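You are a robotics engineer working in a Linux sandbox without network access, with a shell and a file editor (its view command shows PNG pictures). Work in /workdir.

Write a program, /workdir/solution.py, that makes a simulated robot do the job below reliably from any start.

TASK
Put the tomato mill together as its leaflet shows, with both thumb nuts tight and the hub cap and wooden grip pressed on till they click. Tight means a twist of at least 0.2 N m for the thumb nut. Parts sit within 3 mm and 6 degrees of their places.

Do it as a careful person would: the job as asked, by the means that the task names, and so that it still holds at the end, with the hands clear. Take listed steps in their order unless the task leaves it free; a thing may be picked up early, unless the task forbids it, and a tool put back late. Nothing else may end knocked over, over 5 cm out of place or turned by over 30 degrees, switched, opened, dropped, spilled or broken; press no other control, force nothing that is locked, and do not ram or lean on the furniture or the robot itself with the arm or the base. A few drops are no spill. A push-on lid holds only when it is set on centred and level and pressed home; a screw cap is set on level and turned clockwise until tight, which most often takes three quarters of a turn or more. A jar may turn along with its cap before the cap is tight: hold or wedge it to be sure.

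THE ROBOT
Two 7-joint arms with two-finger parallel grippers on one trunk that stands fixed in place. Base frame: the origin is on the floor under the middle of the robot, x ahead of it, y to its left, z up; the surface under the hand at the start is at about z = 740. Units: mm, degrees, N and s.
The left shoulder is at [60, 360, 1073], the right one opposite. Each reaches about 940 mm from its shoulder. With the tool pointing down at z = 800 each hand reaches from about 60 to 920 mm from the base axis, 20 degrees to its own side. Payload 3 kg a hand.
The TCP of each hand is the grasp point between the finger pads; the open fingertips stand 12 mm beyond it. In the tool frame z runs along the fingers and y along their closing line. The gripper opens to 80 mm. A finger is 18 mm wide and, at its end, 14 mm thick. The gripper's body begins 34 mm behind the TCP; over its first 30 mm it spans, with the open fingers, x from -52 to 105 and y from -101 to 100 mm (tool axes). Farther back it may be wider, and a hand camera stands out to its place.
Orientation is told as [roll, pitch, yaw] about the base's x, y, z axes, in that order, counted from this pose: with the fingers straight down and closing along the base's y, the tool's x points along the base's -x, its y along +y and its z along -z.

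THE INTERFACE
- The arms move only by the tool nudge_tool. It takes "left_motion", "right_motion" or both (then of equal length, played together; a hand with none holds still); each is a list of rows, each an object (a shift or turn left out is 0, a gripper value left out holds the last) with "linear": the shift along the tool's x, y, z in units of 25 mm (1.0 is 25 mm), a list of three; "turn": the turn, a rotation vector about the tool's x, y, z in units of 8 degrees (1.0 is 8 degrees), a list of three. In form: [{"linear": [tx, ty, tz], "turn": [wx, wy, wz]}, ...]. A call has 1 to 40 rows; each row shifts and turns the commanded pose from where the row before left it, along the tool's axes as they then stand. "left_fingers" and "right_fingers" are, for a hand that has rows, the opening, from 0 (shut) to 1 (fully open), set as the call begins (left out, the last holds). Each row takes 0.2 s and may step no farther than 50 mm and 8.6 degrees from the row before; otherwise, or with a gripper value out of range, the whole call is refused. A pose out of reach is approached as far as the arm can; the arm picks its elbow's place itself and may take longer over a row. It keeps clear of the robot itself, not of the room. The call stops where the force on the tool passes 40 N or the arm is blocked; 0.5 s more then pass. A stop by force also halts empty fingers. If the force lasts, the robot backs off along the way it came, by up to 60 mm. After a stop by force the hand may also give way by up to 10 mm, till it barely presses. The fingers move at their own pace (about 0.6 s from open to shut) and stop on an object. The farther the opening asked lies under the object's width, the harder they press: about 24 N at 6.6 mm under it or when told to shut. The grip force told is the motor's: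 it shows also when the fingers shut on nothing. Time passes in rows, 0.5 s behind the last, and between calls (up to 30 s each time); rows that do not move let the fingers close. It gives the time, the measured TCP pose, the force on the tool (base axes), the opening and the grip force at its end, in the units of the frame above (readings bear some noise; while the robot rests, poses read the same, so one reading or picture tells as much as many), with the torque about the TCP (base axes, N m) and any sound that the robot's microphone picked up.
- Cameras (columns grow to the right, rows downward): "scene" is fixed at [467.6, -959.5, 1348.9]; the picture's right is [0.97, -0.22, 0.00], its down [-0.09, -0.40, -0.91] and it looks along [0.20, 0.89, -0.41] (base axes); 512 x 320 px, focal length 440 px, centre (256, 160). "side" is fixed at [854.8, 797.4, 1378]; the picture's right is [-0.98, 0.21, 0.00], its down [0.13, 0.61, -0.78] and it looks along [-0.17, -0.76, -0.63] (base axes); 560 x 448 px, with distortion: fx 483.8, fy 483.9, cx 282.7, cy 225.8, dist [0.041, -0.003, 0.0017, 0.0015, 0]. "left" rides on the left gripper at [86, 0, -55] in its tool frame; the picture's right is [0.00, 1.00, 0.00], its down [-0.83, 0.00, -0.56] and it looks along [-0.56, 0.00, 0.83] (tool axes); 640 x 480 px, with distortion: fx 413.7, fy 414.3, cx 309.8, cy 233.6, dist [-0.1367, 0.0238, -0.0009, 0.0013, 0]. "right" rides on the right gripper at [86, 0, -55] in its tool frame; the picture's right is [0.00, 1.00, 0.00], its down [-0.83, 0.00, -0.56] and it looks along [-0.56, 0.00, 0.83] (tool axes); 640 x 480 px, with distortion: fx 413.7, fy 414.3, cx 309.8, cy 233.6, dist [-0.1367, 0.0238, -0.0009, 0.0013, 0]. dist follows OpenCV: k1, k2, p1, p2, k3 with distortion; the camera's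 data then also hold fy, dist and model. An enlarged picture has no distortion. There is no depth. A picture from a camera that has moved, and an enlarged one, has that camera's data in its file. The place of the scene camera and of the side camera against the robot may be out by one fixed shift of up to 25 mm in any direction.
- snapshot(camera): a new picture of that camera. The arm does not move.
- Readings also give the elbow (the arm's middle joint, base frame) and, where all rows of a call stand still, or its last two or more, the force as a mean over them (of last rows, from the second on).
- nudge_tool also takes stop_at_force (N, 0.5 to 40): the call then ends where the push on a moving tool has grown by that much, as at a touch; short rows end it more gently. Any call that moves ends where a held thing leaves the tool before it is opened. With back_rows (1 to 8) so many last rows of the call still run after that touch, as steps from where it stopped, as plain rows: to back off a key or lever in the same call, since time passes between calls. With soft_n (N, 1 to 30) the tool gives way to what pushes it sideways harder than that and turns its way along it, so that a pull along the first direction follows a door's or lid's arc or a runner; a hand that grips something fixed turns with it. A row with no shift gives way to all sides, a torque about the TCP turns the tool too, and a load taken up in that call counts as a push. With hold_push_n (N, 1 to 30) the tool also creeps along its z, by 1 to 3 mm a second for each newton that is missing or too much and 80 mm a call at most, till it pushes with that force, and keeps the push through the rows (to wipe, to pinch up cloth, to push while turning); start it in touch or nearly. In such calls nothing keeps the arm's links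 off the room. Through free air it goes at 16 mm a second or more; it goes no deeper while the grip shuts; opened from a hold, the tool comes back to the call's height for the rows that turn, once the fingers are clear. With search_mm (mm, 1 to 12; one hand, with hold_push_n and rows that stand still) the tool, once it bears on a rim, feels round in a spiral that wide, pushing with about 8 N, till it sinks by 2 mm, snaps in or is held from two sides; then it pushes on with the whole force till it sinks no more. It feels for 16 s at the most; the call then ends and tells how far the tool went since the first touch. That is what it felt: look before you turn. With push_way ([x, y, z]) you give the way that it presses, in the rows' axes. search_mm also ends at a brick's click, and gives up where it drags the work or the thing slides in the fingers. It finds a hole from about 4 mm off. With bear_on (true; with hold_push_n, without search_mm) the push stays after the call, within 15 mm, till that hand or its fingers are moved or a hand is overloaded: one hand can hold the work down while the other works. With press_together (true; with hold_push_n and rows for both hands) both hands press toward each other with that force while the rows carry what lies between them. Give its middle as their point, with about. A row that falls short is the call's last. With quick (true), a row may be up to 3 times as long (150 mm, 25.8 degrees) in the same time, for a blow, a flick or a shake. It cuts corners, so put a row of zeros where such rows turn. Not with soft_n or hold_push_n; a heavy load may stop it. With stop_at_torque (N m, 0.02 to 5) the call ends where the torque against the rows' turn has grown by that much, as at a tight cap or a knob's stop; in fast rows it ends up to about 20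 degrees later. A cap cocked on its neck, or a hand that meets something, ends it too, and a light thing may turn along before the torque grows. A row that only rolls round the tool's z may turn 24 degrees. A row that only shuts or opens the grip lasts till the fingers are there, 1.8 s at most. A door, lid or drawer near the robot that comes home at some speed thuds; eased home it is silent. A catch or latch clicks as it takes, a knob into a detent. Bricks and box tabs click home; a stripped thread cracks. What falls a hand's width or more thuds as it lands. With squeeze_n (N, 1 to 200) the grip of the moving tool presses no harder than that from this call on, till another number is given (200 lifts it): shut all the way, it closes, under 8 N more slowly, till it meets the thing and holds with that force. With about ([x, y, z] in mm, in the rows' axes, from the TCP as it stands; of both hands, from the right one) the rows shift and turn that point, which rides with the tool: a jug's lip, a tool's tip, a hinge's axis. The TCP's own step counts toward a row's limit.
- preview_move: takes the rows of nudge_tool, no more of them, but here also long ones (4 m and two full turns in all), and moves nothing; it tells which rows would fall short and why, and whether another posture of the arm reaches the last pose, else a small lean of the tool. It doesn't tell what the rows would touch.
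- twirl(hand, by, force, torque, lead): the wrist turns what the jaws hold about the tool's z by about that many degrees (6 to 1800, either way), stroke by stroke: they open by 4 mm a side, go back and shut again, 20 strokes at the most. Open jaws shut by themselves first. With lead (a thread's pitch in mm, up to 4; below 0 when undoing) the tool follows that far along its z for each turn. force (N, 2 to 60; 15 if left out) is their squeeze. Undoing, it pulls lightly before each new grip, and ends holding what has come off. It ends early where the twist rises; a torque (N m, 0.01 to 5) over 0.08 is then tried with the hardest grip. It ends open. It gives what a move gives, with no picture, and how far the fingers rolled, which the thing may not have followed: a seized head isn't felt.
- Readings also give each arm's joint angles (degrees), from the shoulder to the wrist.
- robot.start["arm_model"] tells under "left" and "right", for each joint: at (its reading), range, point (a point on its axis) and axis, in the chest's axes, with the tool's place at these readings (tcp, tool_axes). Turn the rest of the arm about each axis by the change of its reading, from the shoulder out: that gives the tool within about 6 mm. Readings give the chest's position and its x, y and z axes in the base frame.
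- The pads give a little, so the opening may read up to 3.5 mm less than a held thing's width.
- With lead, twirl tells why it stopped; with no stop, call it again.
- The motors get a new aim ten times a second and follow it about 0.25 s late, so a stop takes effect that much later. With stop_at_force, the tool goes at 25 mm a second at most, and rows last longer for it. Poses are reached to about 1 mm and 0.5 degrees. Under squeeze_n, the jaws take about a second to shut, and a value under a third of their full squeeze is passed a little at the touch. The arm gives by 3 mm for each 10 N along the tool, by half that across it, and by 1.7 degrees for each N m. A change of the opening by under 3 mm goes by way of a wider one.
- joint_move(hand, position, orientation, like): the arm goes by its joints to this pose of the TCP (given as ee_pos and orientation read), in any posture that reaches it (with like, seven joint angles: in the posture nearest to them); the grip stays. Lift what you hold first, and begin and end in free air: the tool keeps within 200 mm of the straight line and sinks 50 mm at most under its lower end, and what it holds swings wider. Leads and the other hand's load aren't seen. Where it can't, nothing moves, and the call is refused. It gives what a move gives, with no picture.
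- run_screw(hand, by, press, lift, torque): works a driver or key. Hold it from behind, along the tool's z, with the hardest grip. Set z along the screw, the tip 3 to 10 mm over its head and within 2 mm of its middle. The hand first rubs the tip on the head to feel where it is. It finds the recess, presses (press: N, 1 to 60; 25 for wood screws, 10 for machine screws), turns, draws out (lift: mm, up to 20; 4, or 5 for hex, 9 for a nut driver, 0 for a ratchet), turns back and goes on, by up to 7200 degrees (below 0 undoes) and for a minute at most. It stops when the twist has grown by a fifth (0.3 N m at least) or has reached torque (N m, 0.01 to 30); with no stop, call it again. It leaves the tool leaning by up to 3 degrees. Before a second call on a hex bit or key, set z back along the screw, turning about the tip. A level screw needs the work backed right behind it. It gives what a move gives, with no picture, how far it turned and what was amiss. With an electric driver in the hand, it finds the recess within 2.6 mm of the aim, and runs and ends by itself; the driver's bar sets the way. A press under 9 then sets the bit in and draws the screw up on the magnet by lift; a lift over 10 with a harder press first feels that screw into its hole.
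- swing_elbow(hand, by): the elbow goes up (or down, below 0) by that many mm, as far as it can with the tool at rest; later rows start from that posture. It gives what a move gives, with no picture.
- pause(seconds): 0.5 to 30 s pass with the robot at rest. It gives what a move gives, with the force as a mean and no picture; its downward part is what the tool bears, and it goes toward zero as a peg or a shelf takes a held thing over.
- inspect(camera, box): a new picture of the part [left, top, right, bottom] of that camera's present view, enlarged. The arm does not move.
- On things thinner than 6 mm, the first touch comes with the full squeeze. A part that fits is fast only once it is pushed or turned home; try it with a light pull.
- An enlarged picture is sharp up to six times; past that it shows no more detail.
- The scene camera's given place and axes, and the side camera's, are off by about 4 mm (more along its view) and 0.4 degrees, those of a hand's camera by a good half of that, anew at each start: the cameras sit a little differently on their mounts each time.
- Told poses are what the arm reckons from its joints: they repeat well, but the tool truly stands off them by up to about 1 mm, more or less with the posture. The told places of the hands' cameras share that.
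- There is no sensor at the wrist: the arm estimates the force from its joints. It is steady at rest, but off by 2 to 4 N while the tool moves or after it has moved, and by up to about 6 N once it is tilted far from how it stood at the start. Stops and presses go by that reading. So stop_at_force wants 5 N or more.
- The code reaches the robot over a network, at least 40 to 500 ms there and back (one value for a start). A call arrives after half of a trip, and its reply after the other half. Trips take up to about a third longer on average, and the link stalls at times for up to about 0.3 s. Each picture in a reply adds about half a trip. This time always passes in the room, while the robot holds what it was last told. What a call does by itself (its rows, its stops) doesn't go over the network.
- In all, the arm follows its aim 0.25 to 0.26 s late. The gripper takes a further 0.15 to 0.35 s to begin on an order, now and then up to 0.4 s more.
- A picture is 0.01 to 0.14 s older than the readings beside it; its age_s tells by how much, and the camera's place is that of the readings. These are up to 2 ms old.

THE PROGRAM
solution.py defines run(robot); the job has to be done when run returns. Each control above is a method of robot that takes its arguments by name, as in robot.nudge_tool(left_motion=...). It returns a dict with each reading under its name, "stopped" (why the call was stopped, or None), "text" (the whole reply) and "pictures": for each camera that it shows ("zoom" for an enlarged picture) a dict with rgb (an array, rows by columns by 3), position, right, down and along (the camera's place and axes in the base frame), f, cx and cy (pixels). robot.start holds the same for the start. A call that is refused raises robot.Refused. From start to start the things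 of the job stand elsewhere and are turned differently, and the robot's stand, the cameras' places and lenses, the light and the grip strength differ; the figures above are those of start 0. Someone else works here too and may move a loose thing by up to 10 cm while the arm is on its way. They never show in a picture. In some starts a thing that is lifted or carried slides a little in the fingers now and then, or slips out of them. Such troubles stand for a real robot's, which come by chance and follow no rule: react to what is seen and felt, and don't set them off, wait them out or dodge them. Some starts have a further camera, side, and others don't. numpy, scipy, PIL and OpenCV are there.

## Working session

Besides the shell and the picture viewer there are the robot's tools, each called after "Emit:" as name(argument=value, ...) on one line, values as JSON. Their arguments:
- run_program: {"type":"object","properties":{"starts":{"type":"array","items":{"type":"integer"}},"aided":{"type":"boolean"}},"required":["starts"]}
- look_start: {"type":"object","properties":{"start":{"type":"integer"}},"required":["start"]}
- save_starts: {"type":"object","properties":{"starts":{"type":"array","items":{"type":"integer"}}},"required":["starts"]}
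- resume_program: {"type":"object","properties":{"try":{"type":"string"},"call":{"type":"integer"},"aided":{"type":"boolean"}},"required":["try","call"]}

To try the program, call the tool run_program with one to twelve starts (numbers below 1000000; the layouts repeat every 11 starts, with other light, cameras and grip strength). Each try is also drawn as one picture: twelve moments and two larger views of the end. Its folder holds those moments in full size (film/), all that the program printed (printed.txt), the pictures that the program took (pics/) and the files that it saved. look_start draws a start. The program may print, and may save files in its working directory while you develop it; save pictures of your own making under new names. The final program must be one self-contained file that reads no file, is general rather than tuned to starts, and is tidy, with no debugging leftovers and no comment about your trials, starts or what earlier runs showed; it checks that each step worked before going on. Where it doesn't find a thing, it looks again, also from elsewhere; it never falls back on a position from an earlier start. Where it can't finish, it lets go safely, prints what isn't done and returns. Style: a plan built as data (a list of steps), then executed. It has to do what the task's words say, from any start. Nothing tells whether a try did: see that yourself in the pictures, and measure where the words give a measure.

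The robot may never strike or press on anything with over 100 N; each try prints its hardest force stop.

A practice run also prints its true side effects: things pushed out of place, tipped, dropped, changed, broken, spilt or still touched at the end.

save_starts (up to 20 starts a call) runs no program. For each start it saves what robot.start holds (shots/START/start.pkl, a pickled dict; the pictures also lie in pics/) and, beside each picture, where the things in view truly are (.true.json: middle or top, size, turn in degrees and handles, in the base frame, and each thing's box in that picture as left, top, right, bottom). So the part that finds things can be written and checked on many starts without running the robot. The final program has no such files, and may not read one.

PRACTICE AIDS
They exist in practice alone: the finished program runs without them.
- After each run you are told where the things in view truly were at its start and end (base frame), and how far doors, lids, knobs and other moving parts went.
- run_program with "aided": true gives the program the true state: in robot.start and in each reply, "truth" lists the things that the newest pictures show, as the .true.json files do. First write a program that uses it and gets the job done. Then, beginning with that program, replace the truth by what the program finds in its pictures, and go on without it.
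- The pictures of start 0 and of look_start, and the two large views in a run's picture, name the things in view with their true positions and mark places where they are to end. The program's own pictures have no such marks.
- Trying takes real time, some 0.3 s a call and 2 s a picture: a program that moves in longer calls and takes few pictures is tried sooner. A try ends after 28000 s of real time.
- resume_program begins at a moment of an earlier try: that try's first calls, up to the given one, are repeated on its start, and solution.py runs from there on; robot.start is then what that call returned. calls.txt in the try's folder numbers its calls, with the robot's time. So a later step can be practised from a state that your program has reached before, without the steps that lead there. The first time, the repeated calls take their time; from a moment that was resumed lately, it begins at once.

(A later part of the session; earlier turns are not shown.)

```bash
cd /workdir; wc src/*.py; cat src/a_shapes.py src/b_models.py
```

```text
  215  1162  8922 src/a_shapes.py
   51   449  3443 src/b_models.py
  257  1793 13199 src/c_vision.py
   95   659  5484 src/d_search.py
  140   807  6821 src/e_hands.py
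  120   761  5833 src/f_parts.py
  119   767  6481 src/g_bench.py
  150  1060  8187 src/h_planning.py
  491  2865 25594 src/i_job.py
 1638 10323 83964 total
"""Put the tomato mill together.

The left hand builds the mill with its fingers pointing down. The right hand fetches what lies
beyond the left one's reach and watches each fit from the side. Parts are found by matching solid
models of them to the hand cameras' pictures. Units are mm, degrees and N; poses are 4 x 4 matrices.
"""
import functools
import itertools
from collections import namedtuple

import cv2
import numpy as np
from scipy import ndimage
from scipy.spatial import cKDTree
from scipy.spatial.transform import Rotation

# ---------------------------------------------------------------- poses

X, Y, Z = np.eye(3)


def pose(at=(0, 0, 0), turn=(0, 0, 0)):
    """A pose from a place and a rotation vector in degrees."""
    T = np.eye(4)
    T[:3, :3] = cv2.Rodrigues(np.radians(np.asarray(turn, float)))[0]
    T[:3, 3] = at
    return T


def inverse(T):
    out = np.eye(4)
    out[:3, :3] = T[:3, :3].T
    out[:3, 3] = -T[:3, 3] @ T[:3, :3]
    return out


def apply(T, points):
    return np.asarray(points, float) @ T[:3, :3].T + T[:3, 3]


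def nudged(T, shift=(0, 0, 0), turn=(0, 0, 0)):
    """T shifted along the base axes and turned about its own origin."""
    out = pose(turn=turn) @ T
    out[:3, 3] = T[:3, 3] + shift
    return out


def turn_of(R):
    return np.degrees(Rotation.from_matrix(R[:3, :3]).as_rotvec())


def heading(v):
    return float(np.degrees(np.arctan2(v[1], v[0])))


def towards(angle):
    return np.array([np.cos(np.radians(angle)), np.sin(np.radians(angle)), 0.0])


def wrap(angle, period=360):
    return (angle + period / 2) % period - period / 2


def tilt_of(T):
    return float(np.degrees(np.arccos(np.clip(T[2, 2], -1, 1))))


def unit(v):
    return v / (np.linalg.norm(v, axis=-1, keepdims=True) + 1e-12)


def flat(v):
    return float(np.hypot(v[0], v[1]))


def dots(a, b):
    return np.einsum("...i,...i->...", a, b)


# ---------------------------------------------------------------- solid models


class Solid:
    """A regular section with the given radius at each height, drawn out along x and y by stretch."""

    def __init__(self, profile, sides=64, at=None, stretch=(0, 0), hollow=False, tone="steel"):
        self.r, self.z = np.array(profile, float).T
        self.sides, self.stretch, self.hollow, self.tone = sides, np.array(stretch, float), hollow, tone
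        self.at = np.eye(4) if at is None else at
        self.back = inverse(self.at)

    def depth(self, points):
        p = apply(self.back, points)
        x, y = (np.maximum(np.abs(p[..., k]) - self.stretch[k], 0) for k in (0, 1))
        if self.sides == 4:
            out = np.maximum(x, y)
        elif self.sides == 6:
            out = np.maximum(x, 0.5 * x + 0.866 * y)
        else:
            out = np.hypot(x, y)
        z = p[..., 2]
        return np.minimum(np.interp(z, self.z, self.r) - out, np.minimum(z - self.z[0], self.z[-1] - z))

    def mesh(self):
        """Rings of corners from the bottom's middle to the top's, and the normals of the faces between."""
        step = 2 * np.pi / self.sides
        angles = (np.arange(self.sides) + 0.5) * step
        ring = np.stack([np.cos(angles), np.sin(angles)], 1) / (np.cos(step / 2) if self.sides <= 6 else 1)
        r, z = np.r_[0, self.r, 0], np.r_[self.z[0], self.z, self.z[-1]]
        xy = r[:, None, None] * ring + np.sign(ring) * self.stretch * (r > 0)[:, None, None]
        corners = np.dstack([xy, np.repeat(z[:, None], self.sides, 1)])
        slope = unit(np.stack([np.diff(z), -np.diff(r)], 1))
        normals = np.dstack([np.outer(slope[:, 0], np.cos(angles + step / 2)),
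                             np.outer(slope[:, 0], np.sin(angles + step / 2)),
                             np.repeat(slope[:, 1:], self.sides, 1)])
        return apply(self.at, corners), normals @ self.at[:3, :3].T * (-1 if self.hollow else 1)

    def edges(self, step):
        """Points on the mesh's edges, with their directions and the normals on either side."""
        corners, normals = self.mesh()
        rows = []
        for k in range(1, len(corners) - 1):
            ring = np.vstack([corners[k], corners[k][:1]])
            run = np.r_[0, np.cumsum(np.linalg.norm(np.diff(ring, axis=0), axis=1))]
            s = np.arange(step / 2, run[-1], step)
            i = np.searchsorted(run, s) - 1
            way = unit(ring[i + 1] - ring[i])
            rows.append(np.stack([ring[i] + way * (s - run[i])[:, None], way, normals[k - 1, i], normals[k, i]], 1))
            rise = corners[k + 1] - corners[k]
            count = int(round(np.linalg.norm(rise[0]) / step)) if k < len(corners) - 2 else 0
            for share in (np.arange(count) + 0.5) / max(count, 1):
                rows.append(np.stack([corners[k] + share * rise, unit(rise), np.roll(normals[k], 1, 0), normals[k]], 1))
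        return np.concatenate(rows)

    def skin(self, step):
        """Points strewn over the faces, with their normals."""
        corners, normals = self.mesh()
        a, b, c, d = corners[:-1], np.roll(corners, -1, 1)[:-1], corners[1:], np.roll(corners, -1, 1)[1:]
        area = np.linalg.norm(np.cross(d - a, c - b), axis=-1).ravel() / 2
        chance = np.random.default_rng(0)
        count = int(area.sum() / step ** 2) + 4
        i = np.searchsorted(np.cumsum(area), (np.arange(count) + 0.5) / count * area.sum())
        a, b, c, d = (v.reshape(-1, 3)[i] for v in (a, b, c, d))
        s, t = chance.random((2, count, 1))
        return np.stack([(a + s * (b - a)) * (1 - t) + (c + s * (d - c)) * t, normals.reshape(-1, 3)[i]], 1)


def box(low, high, at=None, tone="steel"):
    low, high = np.array(low, float), np.array(high, float)
    half = (high - low) / 2
    r = min(half[:2])
    place = (np.eye(4) if at is None else at) @ pose((low + high) / 2)
    return Solid([(r, -half[2]), (r, half[2])], 4, place, half[:2] - r, tone=tone)


def bore(r, z0, z1, x=0.0, sides=64, tone="steel"):
    return Solid([(r, z0), (r, z1)], sides, pose((x, 0, 0)), hollow=True, tone=tone)


class Shape:
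    """A body made of solids, less the hollow ones."""

    def __init__(self, solids, step=1.5):
        self.solids, self.step = solids, step
        rows = np.concatenate([s.edges(step) for s in solids])
        p, _, a, b = rows.transpose(1, 0, 2)
        crease = dots(a, b) < 0.8
        inside = sum(self.depth(p + 0.3 * (i * a + j * b)) > 0 for i in (1, -1) for j in (1, -1))
        smooth = (self.depth(p + 0.3 * a) < 0) & (self.depth(p - 0.3 * a) > 0)
        keep = np.where(crease, inside % 2 == 1, smooth)
        self.lines, self.crease = rows[keep], crease[keep]
        skins = [s.skin(2 * step) for s in solids]
        tones = np.concatenate([[s.tone] * len(k) for s, k in zip(solids, skins)])
        p, n = np.concatenate(skins).transpose(1, 0, 2)
        keep = (self.depth(p + 0.3 * n) < 0) & (self.depth(p - 0.3 * n) > 0)
        self.skin, self.normals, self.tones = p[keep], n[keep], tones[keep]
        points = np.vstack([self.skin, self.lines[self.crease, 0]])
        self.low, self.high = points.min(0), points.max(0)
        self.middle = (self.low + self.high) / 2
        self.radius = float(np.linalg.norm(points - self.middle, axis=1).max())
        order = np.argsort(-np.linalg.norm(points - self.middle, axis=1))
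        self.cloud = points[order][np.unique(np.round(points[order] / 5), axis=0, return_index=True)[1]]

    def depth(self, points):
        """About how far each point lies inside (below 0: outside)."""
        depth = np.max([s.depth(points) for s in self.solids if not s.hollow], 0)
        for s in self.solids:
            if s.hollow:
                depth = np.minimum(depth, -s.depth(points))
        return depth

    def bottom(self, T):
        """The height of the lowest point in the pose T."""
        return float((self.lines[:, 0] @ T[2, :3]).min() + T[2, 3])

    def outline(self, eye):
        """The edges that face the eye, as points and directions."""
        p, way, a, b = self.lines.transpose(1, 0, 2)
        front_a, front_b = dots(eye - p, a) > 0, dots(eye - p, b) > 0
        keep = (front_a != front_b) | self.crease
        return p[keep], way[keep]

    def hides(self, points, eye):
        """Which of the points this body hides from the eye."""
        way = unit(eye - points) + 1e-9
        a, b = (self.low - points) / way, (self.high - points) / way
        near = np.maximum(np.minimum(a, b).max(1), 1.2)
        far = np.minimum(np.maximum(a, b).min(1), np.linalg.norm(eye - points, axis=1))
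        hidden = np.zeros(len(points), bool)
        counts = np.maximum(np.ceil((far - near) / 1.8), 0).astype(int)
        ray = np.repeat(np.arange(len(points)), counts)
        along = near[ray] + 1.8 * (np.arange(len(ray)) - np.repeat(np.cumsum(counts) - counts, counts))
        if len(ray):
            hidden[ray[self.depth(points[ray] + along[:, None] * way[ray]) > 0.25]] = True
        return hidden


POST = 78.0        # the posts' distance from the mill's axis
CRANK = 48.0       # the crank pin's distance from the axis


def post(x):
    return Solid([(8, 18), (8, 123), (4, 123), (4, 173), (3.2, 173.5), (2.9, 176)], at=pose((x, 0, 0)))


def paddle(angle):
    return box((10.5, -10, -1.7), (36, 10, 1.7), pose(turn=(0, 0, angle)) @ pose((0, 6.3, 9), (46, 0, 0)), "black")


SHAPES = {
    "stand": Shape([Solid([(8, 4), (8, 16), (6, 18)], stretch=(87, 49.5), tone="red"), Solid([(20, 0), (20, 4)]),
                    Solid([(47.3, 18), (47.3, 22)], tone="red"), bore(43, 18, 22, tone="red"),
                    post(POST), post(-POST)], 1.5),
    "cup": Shape([Solid([(41, 0), (41, 52)], tone="white"), bore(38, 3, 52, tone="white")], 3),
    "bowl": Shape([Solid([(44, 0), (44, 7), (63, 50)]), box((-91, -12, 45), (91, 12, 50)),
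                   Solid([(34, 0), (34, 3), (41, 3), (41, 7), (60, 50)], hollow=True),
                   bore(5, 45, 50, POST), bore(5, 45, 50, -POST)], 2.5),
    "sieve": Shape([Solid([(40, 0), (40, 3), (6, 3), (6, 16), (4.5, 21)])], 2),
    "spindle": Shape([Solid([(11.3, 0), (12, 14), (12, 25)], tone="black"), Solid([(7, 25), (7, 80.5), (6, 81.5)]),
                      Solid([(5.1, 81.5), (5.1, 92), (4.1, 94)], 6), Solid([(3, 94), (3, 100), (2, 102)]),
                      paddle(31.8), paddle(151.8), paddle(271.8), bore(6.5, 0, 19, tone="black")], 1.2),
    "sleeve": Shape([Solid([(9.45, 0), (9.45, 22)], tone="black"), bore(4.5, 0, 22, tone="black")], 1),
    "spring": Shape([Solid([(10.1, 0), (10.1, 40.6)], tone="wire"), bore(8.3, 0, 41, tone="wire")], 1),
    "bridge": Shape([box((-91, -14, 0), (91, 14, 12), tone="red"), bore(7.8, 0, 12, tone="red"),
                     bore(4.9, 0, 12, POST, tone="red"), bore(4.9, 0, 12, -POST, tone="red")], 2),
    "nut": Shape([Solid([(8, 0), (8, 4.4), (13.5, 4.4), (13.5, 13.8)], tone="brass"), bore(4.4, 0, 14, tone="brass")], 1),
    "crank": Shape([Solid([(12.3, 0), (12.3, 12)]), box((8, -6.5, 0), (56, 6.5, 12)), bore(5.4, 0, 12, sides=6),
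                    Solid([(4, 12), (4, 26), (3, 28)], at=pose((CRANK, 0, 0)))], 1),
    "cap": Shape([Solid([(10.3, 0), (10.3, 11.2), (9.6, 12.8), (5, 13.7), (1, 14)], tone="red"), bore(3.3, 0, 9, tone="red")], 1),
    "grip": Shape([Solid([(12.5, 0), (12.5, 33.5), (11.7, 35.3), (1, 36)], tone="wood"), bore(4.3, 0, 18, tone="wood")], 1),
}

# Edges of the finger on the tool's +y side, measured from its pad's face.
FINGER_EDGES = np.array([
    [(8.4, 13.4, 9.35), (8.3, 1.5, 9.45)], [(8.68, 14.44, 7.0), (9.02, 14.23, -5.8)],
    [(8.35, 9.36, 8.5), (8.7, 9.35, 0.0)], [(8.6, 7.98, -6.76), (-7.4, 8.0, -6.77)],
    [(-8.4, 0.7, -6.2), (-8.06, 7.4, -6.57)], [(-8.8, 8.5, -7.6), (-10.3, 16.3, -21.5)],
    [(9.0, 16.1, -7.4), (10.0, 22.0, -17.0)]])
FINGER = Shape([box((-9.5, 0, -7), (9.5, 15, 12)),
                box((-11, 0, -26), (11, 8.5, 1), pose((0, 7.3, -6.5), (30, 0, 0))),
                box((-11.5, 15.5, -40), (11.5, 28, -22))], 3)
# What the hand takes up besides its fingers: body, plug, camera with its bracket, wrist and cable.
PALM = Shape([box((-24, -101, -60), (24, 101, -34)), box((-32, -102, -112), (32, 102, -42)),
              box((-53, -30, -85), (-24, 30, -39)), box((70, -16, -85), (108, 16, -44)),
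              box((24, -16, -105), (90, 16, -62)), Solid([(52, -330), (52, -105)]),
              box((-25, 0, -165), (25, 92, -112), pose(turn=(0, 0, -45)))], 4)
```

```bash
cd /workdir; cat src/c_vision.py src/d_search.py
```

```text
# ---------------------------------------------------------------- pictures

TABLE = 740.0
CAMERA = pose((86, 0, -55)) @ pose(turn=(0, -34.2, 0)) @ pose(turn=(0, 0, 90))   # in the tool frame
# Colours as log(red / green) and log(blue / green) against the table's grey, and how far they may stray.
TONES = {"red": (1.25, -0.05, 0.55), "brass": (0.25, -1.2, 0.5), "wood": (0.33, -0.5, 0.2),
         "steel": (0, 0, 0.16), "wire": (0, 0, 0.16), "white": (0.03, -0.05, 0.12), "black": (0, 0, 0.35)}


def finger_bodies(tool, opening):
    return [(FINGER, tool @ pose(turn=(0, 0, angle)) @ pose((0, opening / 2, 0))) for angle in (0, 180)]


def in_sight(points, eye, bodies):
    """Which of the points none of the bodies hides from the eye."""
    seen = np.ones(len(points), bool)
    for shape, T in bodies:
        back = inverse(T)
        seen[seen] = ~shape.hides(apply(back, points[seen]), apply(back, eye))
    return seen


class View:
    """A picture of a hand's camera, with the hand's pose and opening when it was taken."""

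    def __init__(self, picture, hand, tool, opening, mount=CAMERA, grey=None):
        self.image = np.asarray(picture["rgb"], np.float32)
        self.focal = np.array([picture["f"], picture.get("fy") or picture["f"]], float)
        self.centre = np.array([picture["cx"], picture["cy"]], float) - 0.5
        self.lens = np.zeros(5) if picture.get("dist") is None else np.array(picture["dist"], float)
        self.size = np.array(self.image.shape[1::-1])
        self.hand, self.tool, self.opening, self.grey, self.blockers = hand, tool, opening, grey, []
        self.smooth = cv2.GaussianBlur(self.image, (0, 0), max(0.7, self.focal[0] / 1500))
        self.mount_at(mount)

    def mount_at(self, mount):
        self.camera = self.tool @ mount
        self.shift(np.eye(4))
        self.fingers = finger_bodies(self.tool, self.opening)
        self.free = np.ones(self.image.shape[:2], np.uint8)
        for shape, T in self.fingers:
            for solid in shape.solids:
                spots = self.project(apply(T, solid.edges(4)[:, 0]), keep=True)
                cv2.fillConvexPoly(self.free, cv2.convexHull(np.round(spots).astype(np.int32)), 0)

    def shift(self, move):
        self.camera = move @ self.camera
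        self.eye, self.back = self.camera[:3, 3], inverse(self.camera)

    def project(self, points, keep=False):
        """Pixels of points; those behind the camera or far off its view are sent out of the picture."""
        p = apply(self.back, points)
        depth = np.maximum(p[..., 2], 1)
        x, y = p[..., 0] / depth, p[..., 1] / depth
        k1, k2, p1, p2, _ = self.lens
        r2 = np.minimum(x * x + y * y, 1.7)
        gain = 1 + k1 * r2 + k2 * r2 * r2
        spots = np.stack([x * gain + 2 * p1 * x * y + p2 * (r2 + 2 * x * x),
                          y * gain + p1 * (r2 + 2 * y * y) + 2 * p2 * x * y], -1) * self.focal + self.centre
        return spots if keep else np.where((p[..., 2] > 20)[..., None], spots, -1000)

    def within(self, spots, border=3):
        return ((spots >= border) & (spots < self.size - 1 - border)).all(-1)

    def sample(self, spots, image=None):
        shape = spots.shape[:-1]
        grid = spots.reshape(len(spots), -1, 2).astype(np.float32)
        out = cv2.remap(self.smooth if image is None else image, grid, None, cv2.INTER_LINEAR,
                        borderMode=cv2.BORDER_REPLICATE)
        return out.reshape(shape + out.shape[2:])

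    def sees(self, points, bodies):
        """Which of the points lie in the picture and aren't hidden by the fingers or the bodies."""
        seen = self.within(self.project(points))
        seen[seen] = in_sight(points[seen], self.eye, self.fingers + self.blockers + bodies)
        return seen

    def tone(self, colours, tone):
        """How well colours of this picture go with the named tone, from 0 to 1."""
        red, blue, spread = TONES[tone]
        c = np.log((colours + 6) / (self.grey + 6))
        off_red, off_blue = c[..., 0] - c[..., 1] - red, c[..., 2] - c[..., 1] - blue
        match = np.exp(-(off_red ** 2 + off_blue ** 2) / (2 * spread ** 2))
        if tone == "black":
            match = match * np.clip((-0.25 - c[..., 1]) / 0.35, 0, 1)
        if tone == "white":
            match = match * np.clip((c[..., 1] + 0.35) / 0.35, 0, 1)
        return match


# ---------------------------------------------------------------- fitting a model to pictures

REACH = 14      # samples on either side of an edge


class Fit(namedtuple("Fit", "pose edges colour shown")):
    """A fitted pose, the shares of its edges that were found and of its colours that match, and how much of it shows."""

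    @property
    def quality(self):
        return self.edges * min(1.0, self.colour / 0.3)

    @property
    def good(self):
        return self.quality > 0.38 and self.shown > 0.04


def profiles(view, points, ways, span):
    """Edge strength across each model edge, within span mm, and how a shift of the point moves across it."""
    spots = view.project(points)
    slopes = np.stack([view.project(points + 0.1 * axis) - spots for axis in (X, Y, Z)], -1) / 0.1
    along = np.einsum("nij,nj->ni", slopes, ways)
    weight = np.linalg.norm(along, axis=1)
    along = unit(along)
    across = along[:, ::-1] * (1, -1)
    gradient = np.einsum("ni,nij->nj", across, slopes)
    scale = np.linalg.norm(gradient, axis=1)
    blur = max(1.0, view.focal[0] / 900)
    pitch = np.maximum(span * scale / (REACH - 2), 0.6 * blur)
    offsets = np.arange(-REACH - 1, REACH + 2)[None, :, None] * pitch[:, None, None] * across[:, None]
    reach = np.maximum(0.4 * scale, 0.9)[:, None, None] * along[:, None]
    colours = sum(view.sample(spots[:, None] + offsets + k * reach) for k in (-1, 0, 1)) / 3
    level = np.sqrt(colours.mean(-1)[:, 1:-1] + 20)
    change = np.linalg.norm(colours[:, 2:] - colours[:, :-2], axis=-1) / level
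    floor = max(0.3, 2.0 * np.percentile(change, 30))
    return change, floor, gradient / scale[:, None], pitch / scale, np.minimum(weight / scale, 1), 1 / scale


def peaks(change, floor, pitch):
    """The four strongest edges of each profile: their offsets in mm and their strengths."""
    before, here, after = change[:, :-2], change[:, 1:-1], change[:, 2:]
    top = np.where((here > before) & (here >= after), here, 0)
    best = np.argsort(-top, 1)[:, :4]
    before, here, after, top = (np.take_along_axis(v, best, 1) for v in (before, here, after, top))
    offset = best + 1 - REACH + np.clip(0.5 * (before - after) / np.minimum(before - 2 * here + after, -1e-6), -0.5, 0.5)
    strength = top ** 2 / (top ** 2 + floor ** 2) * (0.35 + 0.65 * top / (top[:, :1] + 1e-6))
    return offset * pitch[:, None], strength


def fit_edges(edges, T, views, spread, spans, axes=None):
    """Move the pose T till the model's edges lie on the pictures' edges.

    edges(view, T) gives the visible edges in the model's frame. spread is how far T may be out: three
    shifts and three turns along the axes given (the base's, if none). Returns the pose and the share
    of the edges that were found.
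    """
    basis = np.kron(np.eye(2), np.eye(3) if axes is None else axes[:3, :3]) * np.maximum(spread, 1e-3)
    start, state, found = T, np.zeros(6), 0.0
    for turn, span in enumerate(spans):
        rows = []
        if turn < 2:
            models = [edges(view, T) for view in views]
        for view, (points, ways) in zip(views, models):
            if len(points) > 5:
                arms = points @ T[:3, :3].T
                change, floor, gradient, pitch, weight, pixel = profiles(view, arms + T[:3, 3], ways @ T[:3, :3].T, span)
                slope = np.hstack([gradient, np.radians(np.cross(arms, gradient))]) @ basis
                rows.append((slope, *peaks(change, floor, pitch), weight, pixel))
        if not rows:
            break
        slope, offset, strength, weight, pixel = (np.concatenate(v) for v in zip(*rows))
        count, step = len(slope), np.zeros(6)
        grain = np.maximum(0.7 * pixel, 0.15)
        if turn == 0:
            step = best_step(slope, offset, strength * weight[:, None], span)
        for width in np.geomspace(max(span / 5, 0.3), max(span / 12, 0.2), 6):
            width = np.maximum(width, grain)
            miss = offset - (slope @ step)[:, None]
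            share = strength * np.exp(-0.5 * (miss / width[:, None]) ** 2)
            total = share.sum(1)
            trust = weight * total / (total + 0.25) / width ** 2 * min(1.0, 16 * len(rows) / count)
            normal = slope.T @ (slope * trust[:, None]) + np.eye(6)
            pull = slope.T @ (trust * (share * miss).sum(1) / (total + 1e-9)) - (state + step)
            step = step + np.linalg.solve(normal, pull)
        miss = (offset - (slope @ step)[:, None]) / np.maximum(grain * 1.3, 0.35)[:, None]
        found = float(np.average((strength * np.exp(-0.5 * miss ** 2)).max(1), weights=weight + 1e-6))
        state = state + step
        move = basis @ state
        T = nudged(start, move[:3], move[3:])
    return T, found


def best_step(slope, offset, strength, span):
    """The step that meets the most edges, out of a grid over the three ways that move them most."""
    every = max(1, len(slope) // 250)
    slope, offset, strength = slope[::every], offset[::every], strength[::every]
    sizes, ways = np.linalg.eigh(slope.T @ slope / len(slope))
    width = span / 7
    ladders = []
    for size, way in zip(np.sqrt(np.maximum(sizes[-3:], 1e-9)), ways.T[-3:]):
        limit = min(2.5, span / (1.4 * size))
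        rungs = int(min(limit * size * 1.4 / width, 7))
        ladders.append(np.outer(np.linspace(-limit, limit, 2 * rungs + 1) * (rungs > 0), way))
    steps = (ladders[0][:, None, None] + ladders[1][None, :, None] + ladders[2][None, None]).reshape(-1, 6)
    grid = np.linspace(-2 * span, 2 * span, 85)
    table = (strength[:, :, None] * np.exp(-0.5 * ((offset[:, :, None] - grid) / width) ** 2)).max(1)
    cells = np.clip(np.round((steps @ slope.T - grid[0]) / (grid[1] - grid[0])), 0, 84).astype(int)
    return steps[np.argmax(table[np.arange(len(slope)), cells].mean(1) - 0.004 * (steps ** 2).sum(1))]


def fit(bodies, views, spread, others=(), spans=(5, 2, 1), axes=None, near=None):
    """Fit the bodies as one to the views, and tell the first one's pose.

    others are bodies that may hide them; near, if given, picks the points of theirs that count.
    """
    start = bodies[0][1]
    members = [(shape, inverse(start) @ T) for shape, T in bodies]
    others = [(shape, T) for shape, T in others if flat((T - start)[:3, 3]) < shape.radius + 220]

    def pick(view, T, points, most):
        """Of points in the first body's frame, a fair sample, and which of that sample the view shows."""
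        wanted = np.flatnonzero(near(apply(T, points))) if near else np.arange(len(points))
        wanted = wanted[::view.within(view.project(apply(T, points[wanted]))).sum() // most + 1]
        return wanted, view.sees(apply(T, points[wanted]), [(shape, T @ at) for shape, at in members] + others)

    def edges(view, T):
        lines = [(shape.outline(apply(inverse(T @ at), view.eye)), at) for shape, at in members]
        points = np.vstack([apply(at, points) for (points, _), at in lines])
        ways = np.vstack([ways @ at[:3, :3].T for (_, ways), at in lines])
        wanted, seen = pick(view, T, points, 600)
        return points[wanted[seen]], ways[wanted[seen]]

    T, found = fit_edges(edges, start, views, spread, spans, axes)
    shape, matches, shown = bodies[0][0], [np.zeros(0)], 0.0
    for view in views:
        front = np.flatnonzero(dots(unit(apply(inverse(T), view.eye) - shape.skin), shape.normals) > 0.25)
        wanted, seen = pick(view, T, shape.skin[front] + 0.3 * shape.normals[front], 150)
        shown, seen = max(shown, seen.sum() / max(len(seen), 1)), front[wanted[seen]]
        for tone in set(shape.tones[seen]):
            spots = view.project(apply(T, shape.skin[seen[shape.tones[seen] == tone]]))
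            matches.append(view.tone(view.sample(spots), tone))
    matches = np.concatenate(matches)
    return Fit(T, found, float(matches.mean()) if len(matches) else 0.0, shown)


def find_mount(views):
    """Where the camera truly sits on the hand, from the fingers' edges in its pictures."""
    share = np.linspace(0, 1, 14)[:, None, None]
    points = (FINGER_EDGES[:, 0] * (1 - share) + FINGER_EDGES[:, 1] * share).reshape(-1, 3)
    ways = np.tile(unit(FINGER_EDGES[:, 1] - FINGER_EDGES[:, 0]), (len(share), 1))
    back = inverse(CAMERA)

    def edges(view, T):
        near = points + (0, view.opening / 2, 0)
        p, w = np.vstack([near, near * (1, -1, 1)]), np.vstack([ways, ways * (1, -1, 1)])
        p, w = apply(back, p), w @ back[:3, :3].T
        seen = view.within(view.project(apply(T, p)))
        return p[seen], w[seen]

    for view in views:
        view.eye, view.back = np.zeros(3), np.eye(4)
    tries = [fit_edges(edges, pose((0, 0, depth)), views, (3, 3, 4, 0.05, 0.05, 0.3), (7, 2, 1, 0.7))
             for depth in (-10, -5, 0, 5, 10)]
    T, found = max(tries, key=lambda t: t[1])
    return CAMERA @ inverse(T), found


# ---------------------------------------------------------------- searching the table


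class Sweep:
    """The edges and tones of several views, laid out on level planes over a patch of the table."""

    def __init__(self, views, low, high, cell):
        self.views, self.cell, self.low = views, cell, np.array(low, float)
        self.knots = np.ceil((np.array(high) - low) / (8 * cell)).astype(int)
        self.shape = tuple(8 * self.knots)
        self.cache = {}

    def places(self, cells):
        return self.low + (np.asarray(cells) + 0.5) * self.cell

    def warps(self, z):
        """For each view, the pixels of the plane's cells and whether it shows them."""
        if ("warps", z) not in self.cache:
            knots = self.places(8 * np.moveaxis(np.indices(self.knots), 0, -1) + 3.5)
            points = np.dstack([knots, np.full(self.knots, TABLE + z)])
            warps = []
            for view in self.views:
                spots = cv2.resize(view.project(points).astype(np.float32), self.shape[::-1])
                shown = cv2.remap(view.free, spots, None, cv2.INTER_NEAREST)
                shown[:4], shown[-4:], shown[:, :4], shown[:, -4:] = 0, 0, 0, 0
                warps.append((view, spots, cv2.erode(shown, None).astype(np.float32)))
            self.cache["warps", z] = [w for w in warps if w[2].any()]
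        return self.cache["warps", z]

    def layer(self, what, z):
        """A tone's match, or a part of the edges' structure tensor, averaged over the views."""
        z = 3 * round(z / 3)
        if (what, z) not in self.cache:
            names = (what,) if what in TONES and what != "wire" else ("straight", "slant", "wire")
            totals, count = np.zeros((len(names), *self.shape), np.float32), 1e-3
            for view, spots, shown in self.warps(z):
                colours = view.sample(spots)
                if len(names) == 1:
                    totals += shown * view.tone(colours, what)
                else:
                    gx, gy = (cv2.Sobel(np.log(colours + 25), -1, i, 1 - i, scale=1 / 8) for i in (0, 1))
                    xx, xy, yy = dots(gx, gx), dots(gx, gy), dots(gy, gy)
                    grey = np.exp(-(np.log((colours[..., 0] + 6) / (colours[..., 2] + 6) * view.grey[2] / view.grey[0]) / 0.25) ** 2)
                    totals += np.array([xx - yy, 2 * xy, (xx + yy) * grey]) * (shown / (xx + yy + 0.003))
                count = count + shown
            self.cache.update({(name, z): total / count for name, total in zip(names, totals)})
        return self.cache[what, z]

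    def add(self, score, what, point, factor):
        """Add to each cell's score what the layer shows at this offset from it."""
        (i, j), (n, m) = np.round(point[:2] / self.cell).astype(int), self.shape
        part = self.layer(what, point[2])[max(i, 0):max(n + min(i, 0), 0), max(j, 0):max(m + min(j, 0), 0)]
        score[max(-i, 0):max(-i, 0) + len(part), max(-j, 0):max(-j, 0) + part.shape[1]] += part * float(factor)

    def cover(self, points):
        """The cells within the points' hull, seen from above."""
        cells = np.round((points[:, :2] - self.low) / self.cell - 0.5).astype(np.int32)
        return cv2.fillConvexPoly(np.zeros(self.shape, np.uint8), cv2.convexHull(cells[:, ::-1].copy()), 1) > 0

    def guesses(self, shape, rest, period, others, count):
        """The likeliest poses of a shape that lies as in rest, turned by up to period about the vertical."""
        rest = nudged(rest, -apply(rest, shape.middle) * (1, 1, 0))
        eye = apply(inverse(rest), (0.1, 0.2, 1e4))
        points, ways = shape.outline(eye)
        keep = ~shape.hides(points, eye) & (np.abs(ways @ rest[2, :3]) < 0.8) & (points @ rest[2, :3] < 60)
        keep = np.flatnonzero(keep)[::keep.sum() // 60 + 1]
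        points, ways = apply(rest, points[keep]), np.angle((ways[keep] @ rest[:3, :3].T) @ (1, 1j, 0))
        skin = np.flatnonzero(shape.skin @ rest[2, :3] < 60)
        skin = skin[::len(skin) // 25 + 1]
        best, angles = np.full(self.shape, -1, np.float32), np.zeros(self.shape)
        step = np.degrees(2 * self.cell / np.linalg.norm(points[:, :2], axis=1).max())
        for angle in np.linspace(0, period, int(period / step) + 1, endpoint=False):
            T = pose((0, 0, -TABLE), (0, 0, angle))
            score = np.zeros(self.shape, np.float32)
            for point, twice in zip(apply(T, points), 2 * (ways + np.radians(angle))):
                self.add(score, "straight", point, -np.cos(twice) / len(points))
                self.add(score, "slant", point, -np.sin(twice) / len(points))
            for point, tone in zip(apply(T @ rest, shape.skin[skin]), shape.tones[skin]):
                self.add(score, tone, point, 0.5 / len(skin))
            angles[score > best] = angle
            best = np.maximum(best, score)
        for other, T in others:
            best[self.cover(apply(T, other.cloud))] = -1
        tops = np.argwhere((best == ndimage.maximum_filter(best, int(14 / self.cell))) & (best > 0.3))
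        tops = tops[np.argsort(-best[tuple(tops.T)])[:count]]
        return [(float(best[i, j]), pose((*self.places((i, j)), 0), (0, 0, angles[i, j])) @ rest) for i, j in tops]


def table_grey(view):
    """The table's colour in a view of it."""
    points = np.array([(x, y, TABLE) for x in range(560, 900, 12) for y in range(-300, 420, 12)])
    spots = view.project(points)
    return np.median(view.sample(spots[view.within(spots)]), 0)
```

```bash
cd /workdir; cat src/e_hands.py src/f_parts.py
```

```text
# ---------------------------------------------------------------- the hands


class Trouble(Exception):
    """Something didn't go as meant; the step may be tried again after a new look round."""


DOWN = pose(turn=(0, 180, 0))


def tool_pose(at, yaw, lean=(0, 0, 0)):
    """The fingers straight down at this yaw, then leant over by a level rotation vector."""
    return pose(at, lean) @ pose(turn=(0, 0, yaw)) @ DOWN


def lean_of(T):
    return unit(np.cross(T[:3, 2], Z)) * (180 - tilt_of(T))


def yaw_of(T):
    return heading((pose(turn=-lean_of(T)) @ T @ DOWN)[:3, 0])


def raised(T, height):
    return nudged(T, (0, 0, height))


class Hand:
    """One arm with its gripper and camera. aim is the pose that it was last told to take."""

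    def __init__(self, robot, name, readings):
        self.robot, self.name, self.readings = robot, name, readings
        model = robot.start["arm_model"][name]
        self.shoulder = robot.start["chest position"] + np.array(model["point"][1]) @ robot.start["chest axes"]
        self.side = np.sign(self.shoulder[1])
        self.rolls = np.sort(-np.sign(np.dot(model["axis"][6], model["tool_axes"][2])) * np.array(model["range"][6]))
        self.home = tool_pose(self.shoulder + (430, -20 * self.side, -30), 0)
        self.aim, self.mount, self.grey = self.tool, CAMERA, None
        self.held, self.grasp, self.heard = None, None, ""
        self.wide = View(robot.start["pictures"][name], name, self.tool, self.width)

    @property
    def tool(self):
        T = pose(self.readings[self.name + "_ee_pos"])
        T[:3, :3] = Rotation.from_euler("xyz", self.readings[self.name + "_orientation"], degrees=True).as_matrix()
        return T @ DOWN

    @property
    def width(self):
        return self.readings[self.name + "_width"]

    def bodies(self):
        return [(PALM, self.tool)] + finger_bodies(self.tool, self.width)

    def call(self, control, **arguments):
        reply = getattr(self.robot, control)(**arguments)
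        self.readings.update({key: value for key, value in reply.items() if key.startswith(("left_", "right_"))})
        self.heard += str(reply.get("heard") or "")
        return reply

    def yaw(self, T):
        """The yaw of a pose, counted the way that the wrist can turn to it."""
        straight = heading(T[:3, 3] - self.shoulder) + self.rolls.mean()
        return straight + wrap(yaw_of(T) - straight)

    def strain(self, T):
        """How awkward a pose is for the arm; infinite where it is out of reach."""
        wrist = T[:3, 3] - 210 * T[:3, 2] - self.shoulder
        stretch = np.linalg.norm(wrist - 88 * unit(wrist - (wrist @ T[:3, 2]) * T[:3, 2]))
        roll = self.yaw(T) - heading(T[:3, 3] - self.shoulder)
        spare = min(roll - self.rolls[0], self.rolls[1] - roll)
        if not 280 < stretch < 715 or spare < 10:
            return np.inf
        return 2 * max(stretch - 695, 0) + 0.7 * max(35 - spare, 0)

    def line(self, start, goal, pace, swing=8):
        """Poses after start up to goal, at most pace mm and swing degrees apart."""
        a, b = (np.r_[T[:3, 3], lean_of(T), self.yaw(T)] for T in (start, goal))
        change = b - a
        count = max(np.linalg.norm(change[:3]) / pace, (np.linalg.norm(change[3:6]) + abs(change[6])) / swing, 1)
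        count = int(np.ceil(count - 1e-6))
        return [tool_pose(p[:3], p[6], p[3:6]) for p in a + np.outer(np.arange(1, count + 1) / count, change)]

    def rows(self, poses):
        steps = [inverse(a) @ b for a, b in zip([self.aim] + poses, poses)]
        return {self.name + "_motion": [{"linear": (s[:3, 3] / 25).tolist(), "turn": (turn_of(s) / 8).tolist()}
                                        for s in steps]}

    def can_follow(self, corners):
        """Ask the robot whether the arm gets through these poses."""
        legs = [self.line(a, b, 400, 60) for a, b in zip([self.aim] + corners, corners)]
        return "fall short" not in self.call("preview_move", **self.rows(sum(legs, [])))["text"]

    def follow(self, poses, **options):
        """Go through the poses; tells why the arm stopped, if it did."""
        for first in range(0, len(poses), 40):
            piece = poses[first:first + 40]
            stopped = self.call("nudge_tool", **self.rows(piece), **options)["stopped"]
            if self.held and ("left the tool" in (stopped or "") or self.width < 0.5 * self.held.width):
                part, self.held, self.aim = self.held, None, self.tool
                part.pose = None
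                raise Trouble(f"the {part.kind} slipped out of the fingers")
            if stopped:
                way = unit(piece[-1][:3, 3] - self.aim[:3, 3])
                straight = "stop_at_force" in options
                self.aim = nudged(self.aim, way * (way @ (self.tool - self.aim)[:3, 3])) if straight else self.tool
                return stopped
            self.aim = piece[-1]
        return None

    def move(self, corners, pace=45, **options):
        """Move through free air, and take what the arm ends off its aim into the reckoning."""
        legs = [self.line(a, b, pace) for a, b in zip([self.aim] + corners, corners)]
        stopped = self.follow(sum(legs, []), **options)
        shift, turn = (self.tool - self.aim)[:3, 3], turn_of(self.tool @ inverse(self.aim))
        self.aim = nudged(self.aim, shift - 0.6 * np.clip(shift, -0.8, 0.8), turn - 0.6 * np.clip(turn, -0.4, 0.4))
        if stopped or np.linalg.norm(shift) > 12:
            raise Trouble(f"the {self.name} hand didn't get where it was sent ({stopped or 'out of reach'})")

    def feel(self, goal, force=6, pace=2):
        """Move straight to the goal, gently; tells whether a touch ended the move."""
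        return bool(self.follow(self.line(self.aim, goal, pace), stop_at_force=force))

    def fingers(self, opening):
        """Open to so many mm, or shut with 0."""
        self.follow([self.aim] * (3 if opening == 0 else 2), **{self.name + "_fingers": min(opening / 80, 1.0)})

    def look(self, points=None):
        """A picture of all that the camera sees, or an enlarged one of these points."""
        if points is None:
            picture = self.call("snapshot", camera=self.name)["pictures"][self.name]
        else:
            spots = np.clip(self.wide.project(apply(self.wide.tool @ inverse(self.tool), points)), 0, self.wide.size)
            half = np.array([4, 3]) * np.clip((np.ptp(spots, axis=0) / (8, 6)).max() + 7, 14, 80)
            middle = np.clip((spots.min(0) + spots.max(0)) / 2, half, self.wide.size - half)
            frame = [int(round(v)) for v in (*(middle - half), *(middle + half))]
            picture = self.call("inspect", camera=self.name, box=frame)["pictures"]["zoom"]
        return View(picture, self.name, self.tool, self.width, self.mount, self.grey)


# ---------------------------------------------------------------- the parts and how they are held

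Grasp = namedtuple("Grasp", "pose width cost")      # the tool's pose in the part's frame
# period: the turn about its axis that brings a part back to the same look (0: round); flips: both ends are
# alike; rests: the directions in its own frame that may point up when it lies on the table, the right one first.
Kind = namedtuple("Kind", "period flips rests grasps")
PITCHES = (0, 13, 26, 38, 45, 64, 77, 90, 103, 116, 154, 167)


def pinches(width, heights, back, spins=range(0, 360, 15), pitches=PITCHES):
    """Grasps across a part's axis, from above or pitched about the line that the fingers close on."""
    return [Grasp(pose((0, 0, height), (0, 0, spin)) @ pose(turn=(0, sign * pitch, 0)) @ DOWN @ pose((0, 0, -behind)),
                  width, 8 * rank + 6 * (behind > back))
            for rank, height in enumerate(heights) for spin in spins for pitch in pitches
            for sign in ((1, -1) if pitch else (1,)) for behind in ((back, 8) if pitch else (back,))]


def rim_pinches(width, radius, height, lean, spins):
    """Grasps of a wall from above."""
    return [Grasp(pose(turn=(0, 0, spin)) @ pose((0, radius, height), (-lean, 0, 0)) @ DOWN @ pose(turn=(0, 0, flip)),
                  width, 0) for spin in spins for flip in (0, 180)]


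KINDS = {
    "stand": Kind(180, False, [Z], []),
    "bridge": Kind(180, True, [Z], pinches(28, [8], 6, (0, 180), [0])),
    "bowl": Kind(180, False, [Z], rim_pinches(4, 59.7, 46, 24, (-15, 0, 15, 165, 180, 195))),
    "cup": Kind(0, False, [Z], rim_pinches(3, 39.5, 50, 0, range(0, 360, 15))),
    "spindle": Kind(120, False, [Z], pinches(14, [71, 58], 3)),
    "sieve": Kind(0, False, [Z], pinches(11, [17], 3, pitches=PITCHES[:5])),
    "crank": Kind(360, False, [Z], pinches(24.5, [9.5], 6, (-30, -15, 0, 15, 30, 150, 165, 180, 195, 210), PITCHES[:3])),
    "grip": Kind(0, False, [Z, X, -Z], pinches(24, [26, 12], 6)),
    "nut": Kind(0, False, [Z, X, -Z], pinches(26.5, [9], 6)),
    "sleeve": Kind(0, True, [Z, X], pinches(18.5, [16], 6)),
    "cap": Kind(0, False, [Z, X, -Z], pinches(20, [8.5], 6)),
    "spring": Kind(0, True, [Z, X], pinches(20, [35], 5)),
}
SPARE = 14      # how much wider than a part the fingers open


class Part:
    """A part of the mill. Its pose is None while it isn't known."""

    def __init__(self, kind):
        self.kind, self.shape = kind, SHAPES[kind]
        self.period, self.flips, self.rests, self.grasps = KINDS[kind]
        self.width = min([grasp.width for grasp in self.grasps], default=0)
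        self.pose, self.fitted = None, False

    def points(self, T=None):
        return apply(self.pose if T is None else T, self.shape.cloud)

    def middle(self):
        return apply(self.pose, self.shape.middle)

    def resting(self, turned, floor=TABLE):
        """The pose raised or lowered till the part just touches the floor."""
        return raised(turned, floor - self.shape.bottom(turned))

    def rest_poses(self, floor=TABLE):
        """Each way that the part may lie, with the turn after which it looks the same."""
        poses = [pose(turn=unit(np.cross(up, Z) + 1e-6 * Y) * np.degrees(np.arccos(up[2]))) for up in self.rests]
        return [(self.resting(T, floor), self.period if abs(T[2, 2]) > 0.999 else 180 if self.flips else 360) for T in poses]

    def turned_over(self, T):
        return T @ pose(2 * self.shape.middle * Z, (0, 180, 0))

    def upright(self):
        return abs(self.pose[2, 2]) > 0.95 if self.flips else self.pose[2, 2] > 0.95

    def alike(self, T):
        """The poses in which the part looks as it does in T."""
        turns = [T @ pose(turn=(0, 0, angle)) for angle in range(0, 360, self.period or 15)]
        return turns + [self.turned_over(U) for U in turns if self.flips]


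@functools.cache
def finger_points(opening):
    return np.vstack([apply(T, shape.cloud) for shape, T in finger_bodies(np.eye(4), opening)])


def hand_points(opening):
    return np.vstack([finger_points(round(opening)), PALM.cloud])


class Relief:
    """How high the things on the table stand, cell by cell."""
    CELL, LOW, SHAPE = 2, np.array([380, -560]), (340, 560)

    def __init__(self, points):
        self.heights = {0: np.full(self.SHAPE, TABLE, np.float32)}
        np.maximum.at(self.heights[0], self.cells(points), points[:, 2].astype(np.float32))

    @classmethod
    def cells(cls, points):
        cells = np.clip(((points[..., :2] - cls.LOW) / cls.CELL).astype(int), 0, np.subtract(cls.SHAPE, 1))
        return cells[..., 0], cells[..., 1]

    @classmethod
    def inland(cls, points):
        """How far each cell lies inside the hull of the points."""
        outline = cv2.convexHull(np.stack(cls.cells(points)[::-1], 1).astype(np.int32))
        return cls.CELL * cv2.distanceTransform(cv2.fillConvexPoly(np.zeros(cls.SHAPE, np.uint8), outline, 1), cv2.DIST_L2, 3)

    def gap(self, points, berth):
        """The least height of the points over anything within berth mm of them."""
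        if berth not in self.heights:
            x, y = np.indices((berth // self.CELL * 2 + 1,) * 2) - berth // self.CELL
            self.heights[berth] = cv2.dilate(self.heights[0], (np.hypot(x, y) < berth / self.CELL + 0.5).astype(np.uint8))
        return float((points[:, 2] - self.heights[berth][self.cells(points)]).min())

    def crowding(self, tool, opening):
        """How tight it is for the open hand to come down to this pose; infinite where it doesn't fit."""
        fingers, palm = apply(tool, finger_points(round(opening))), apply(tool, PALM.cloud)
        for cost, berth in ((0, 14), (6, 8), (20, 4), (45, 2)):
            if self.gap(fingers, berth) > 0.8 and self.gap(palm, berth + 4) > 3.5:
                return cost
        return np.inf
```

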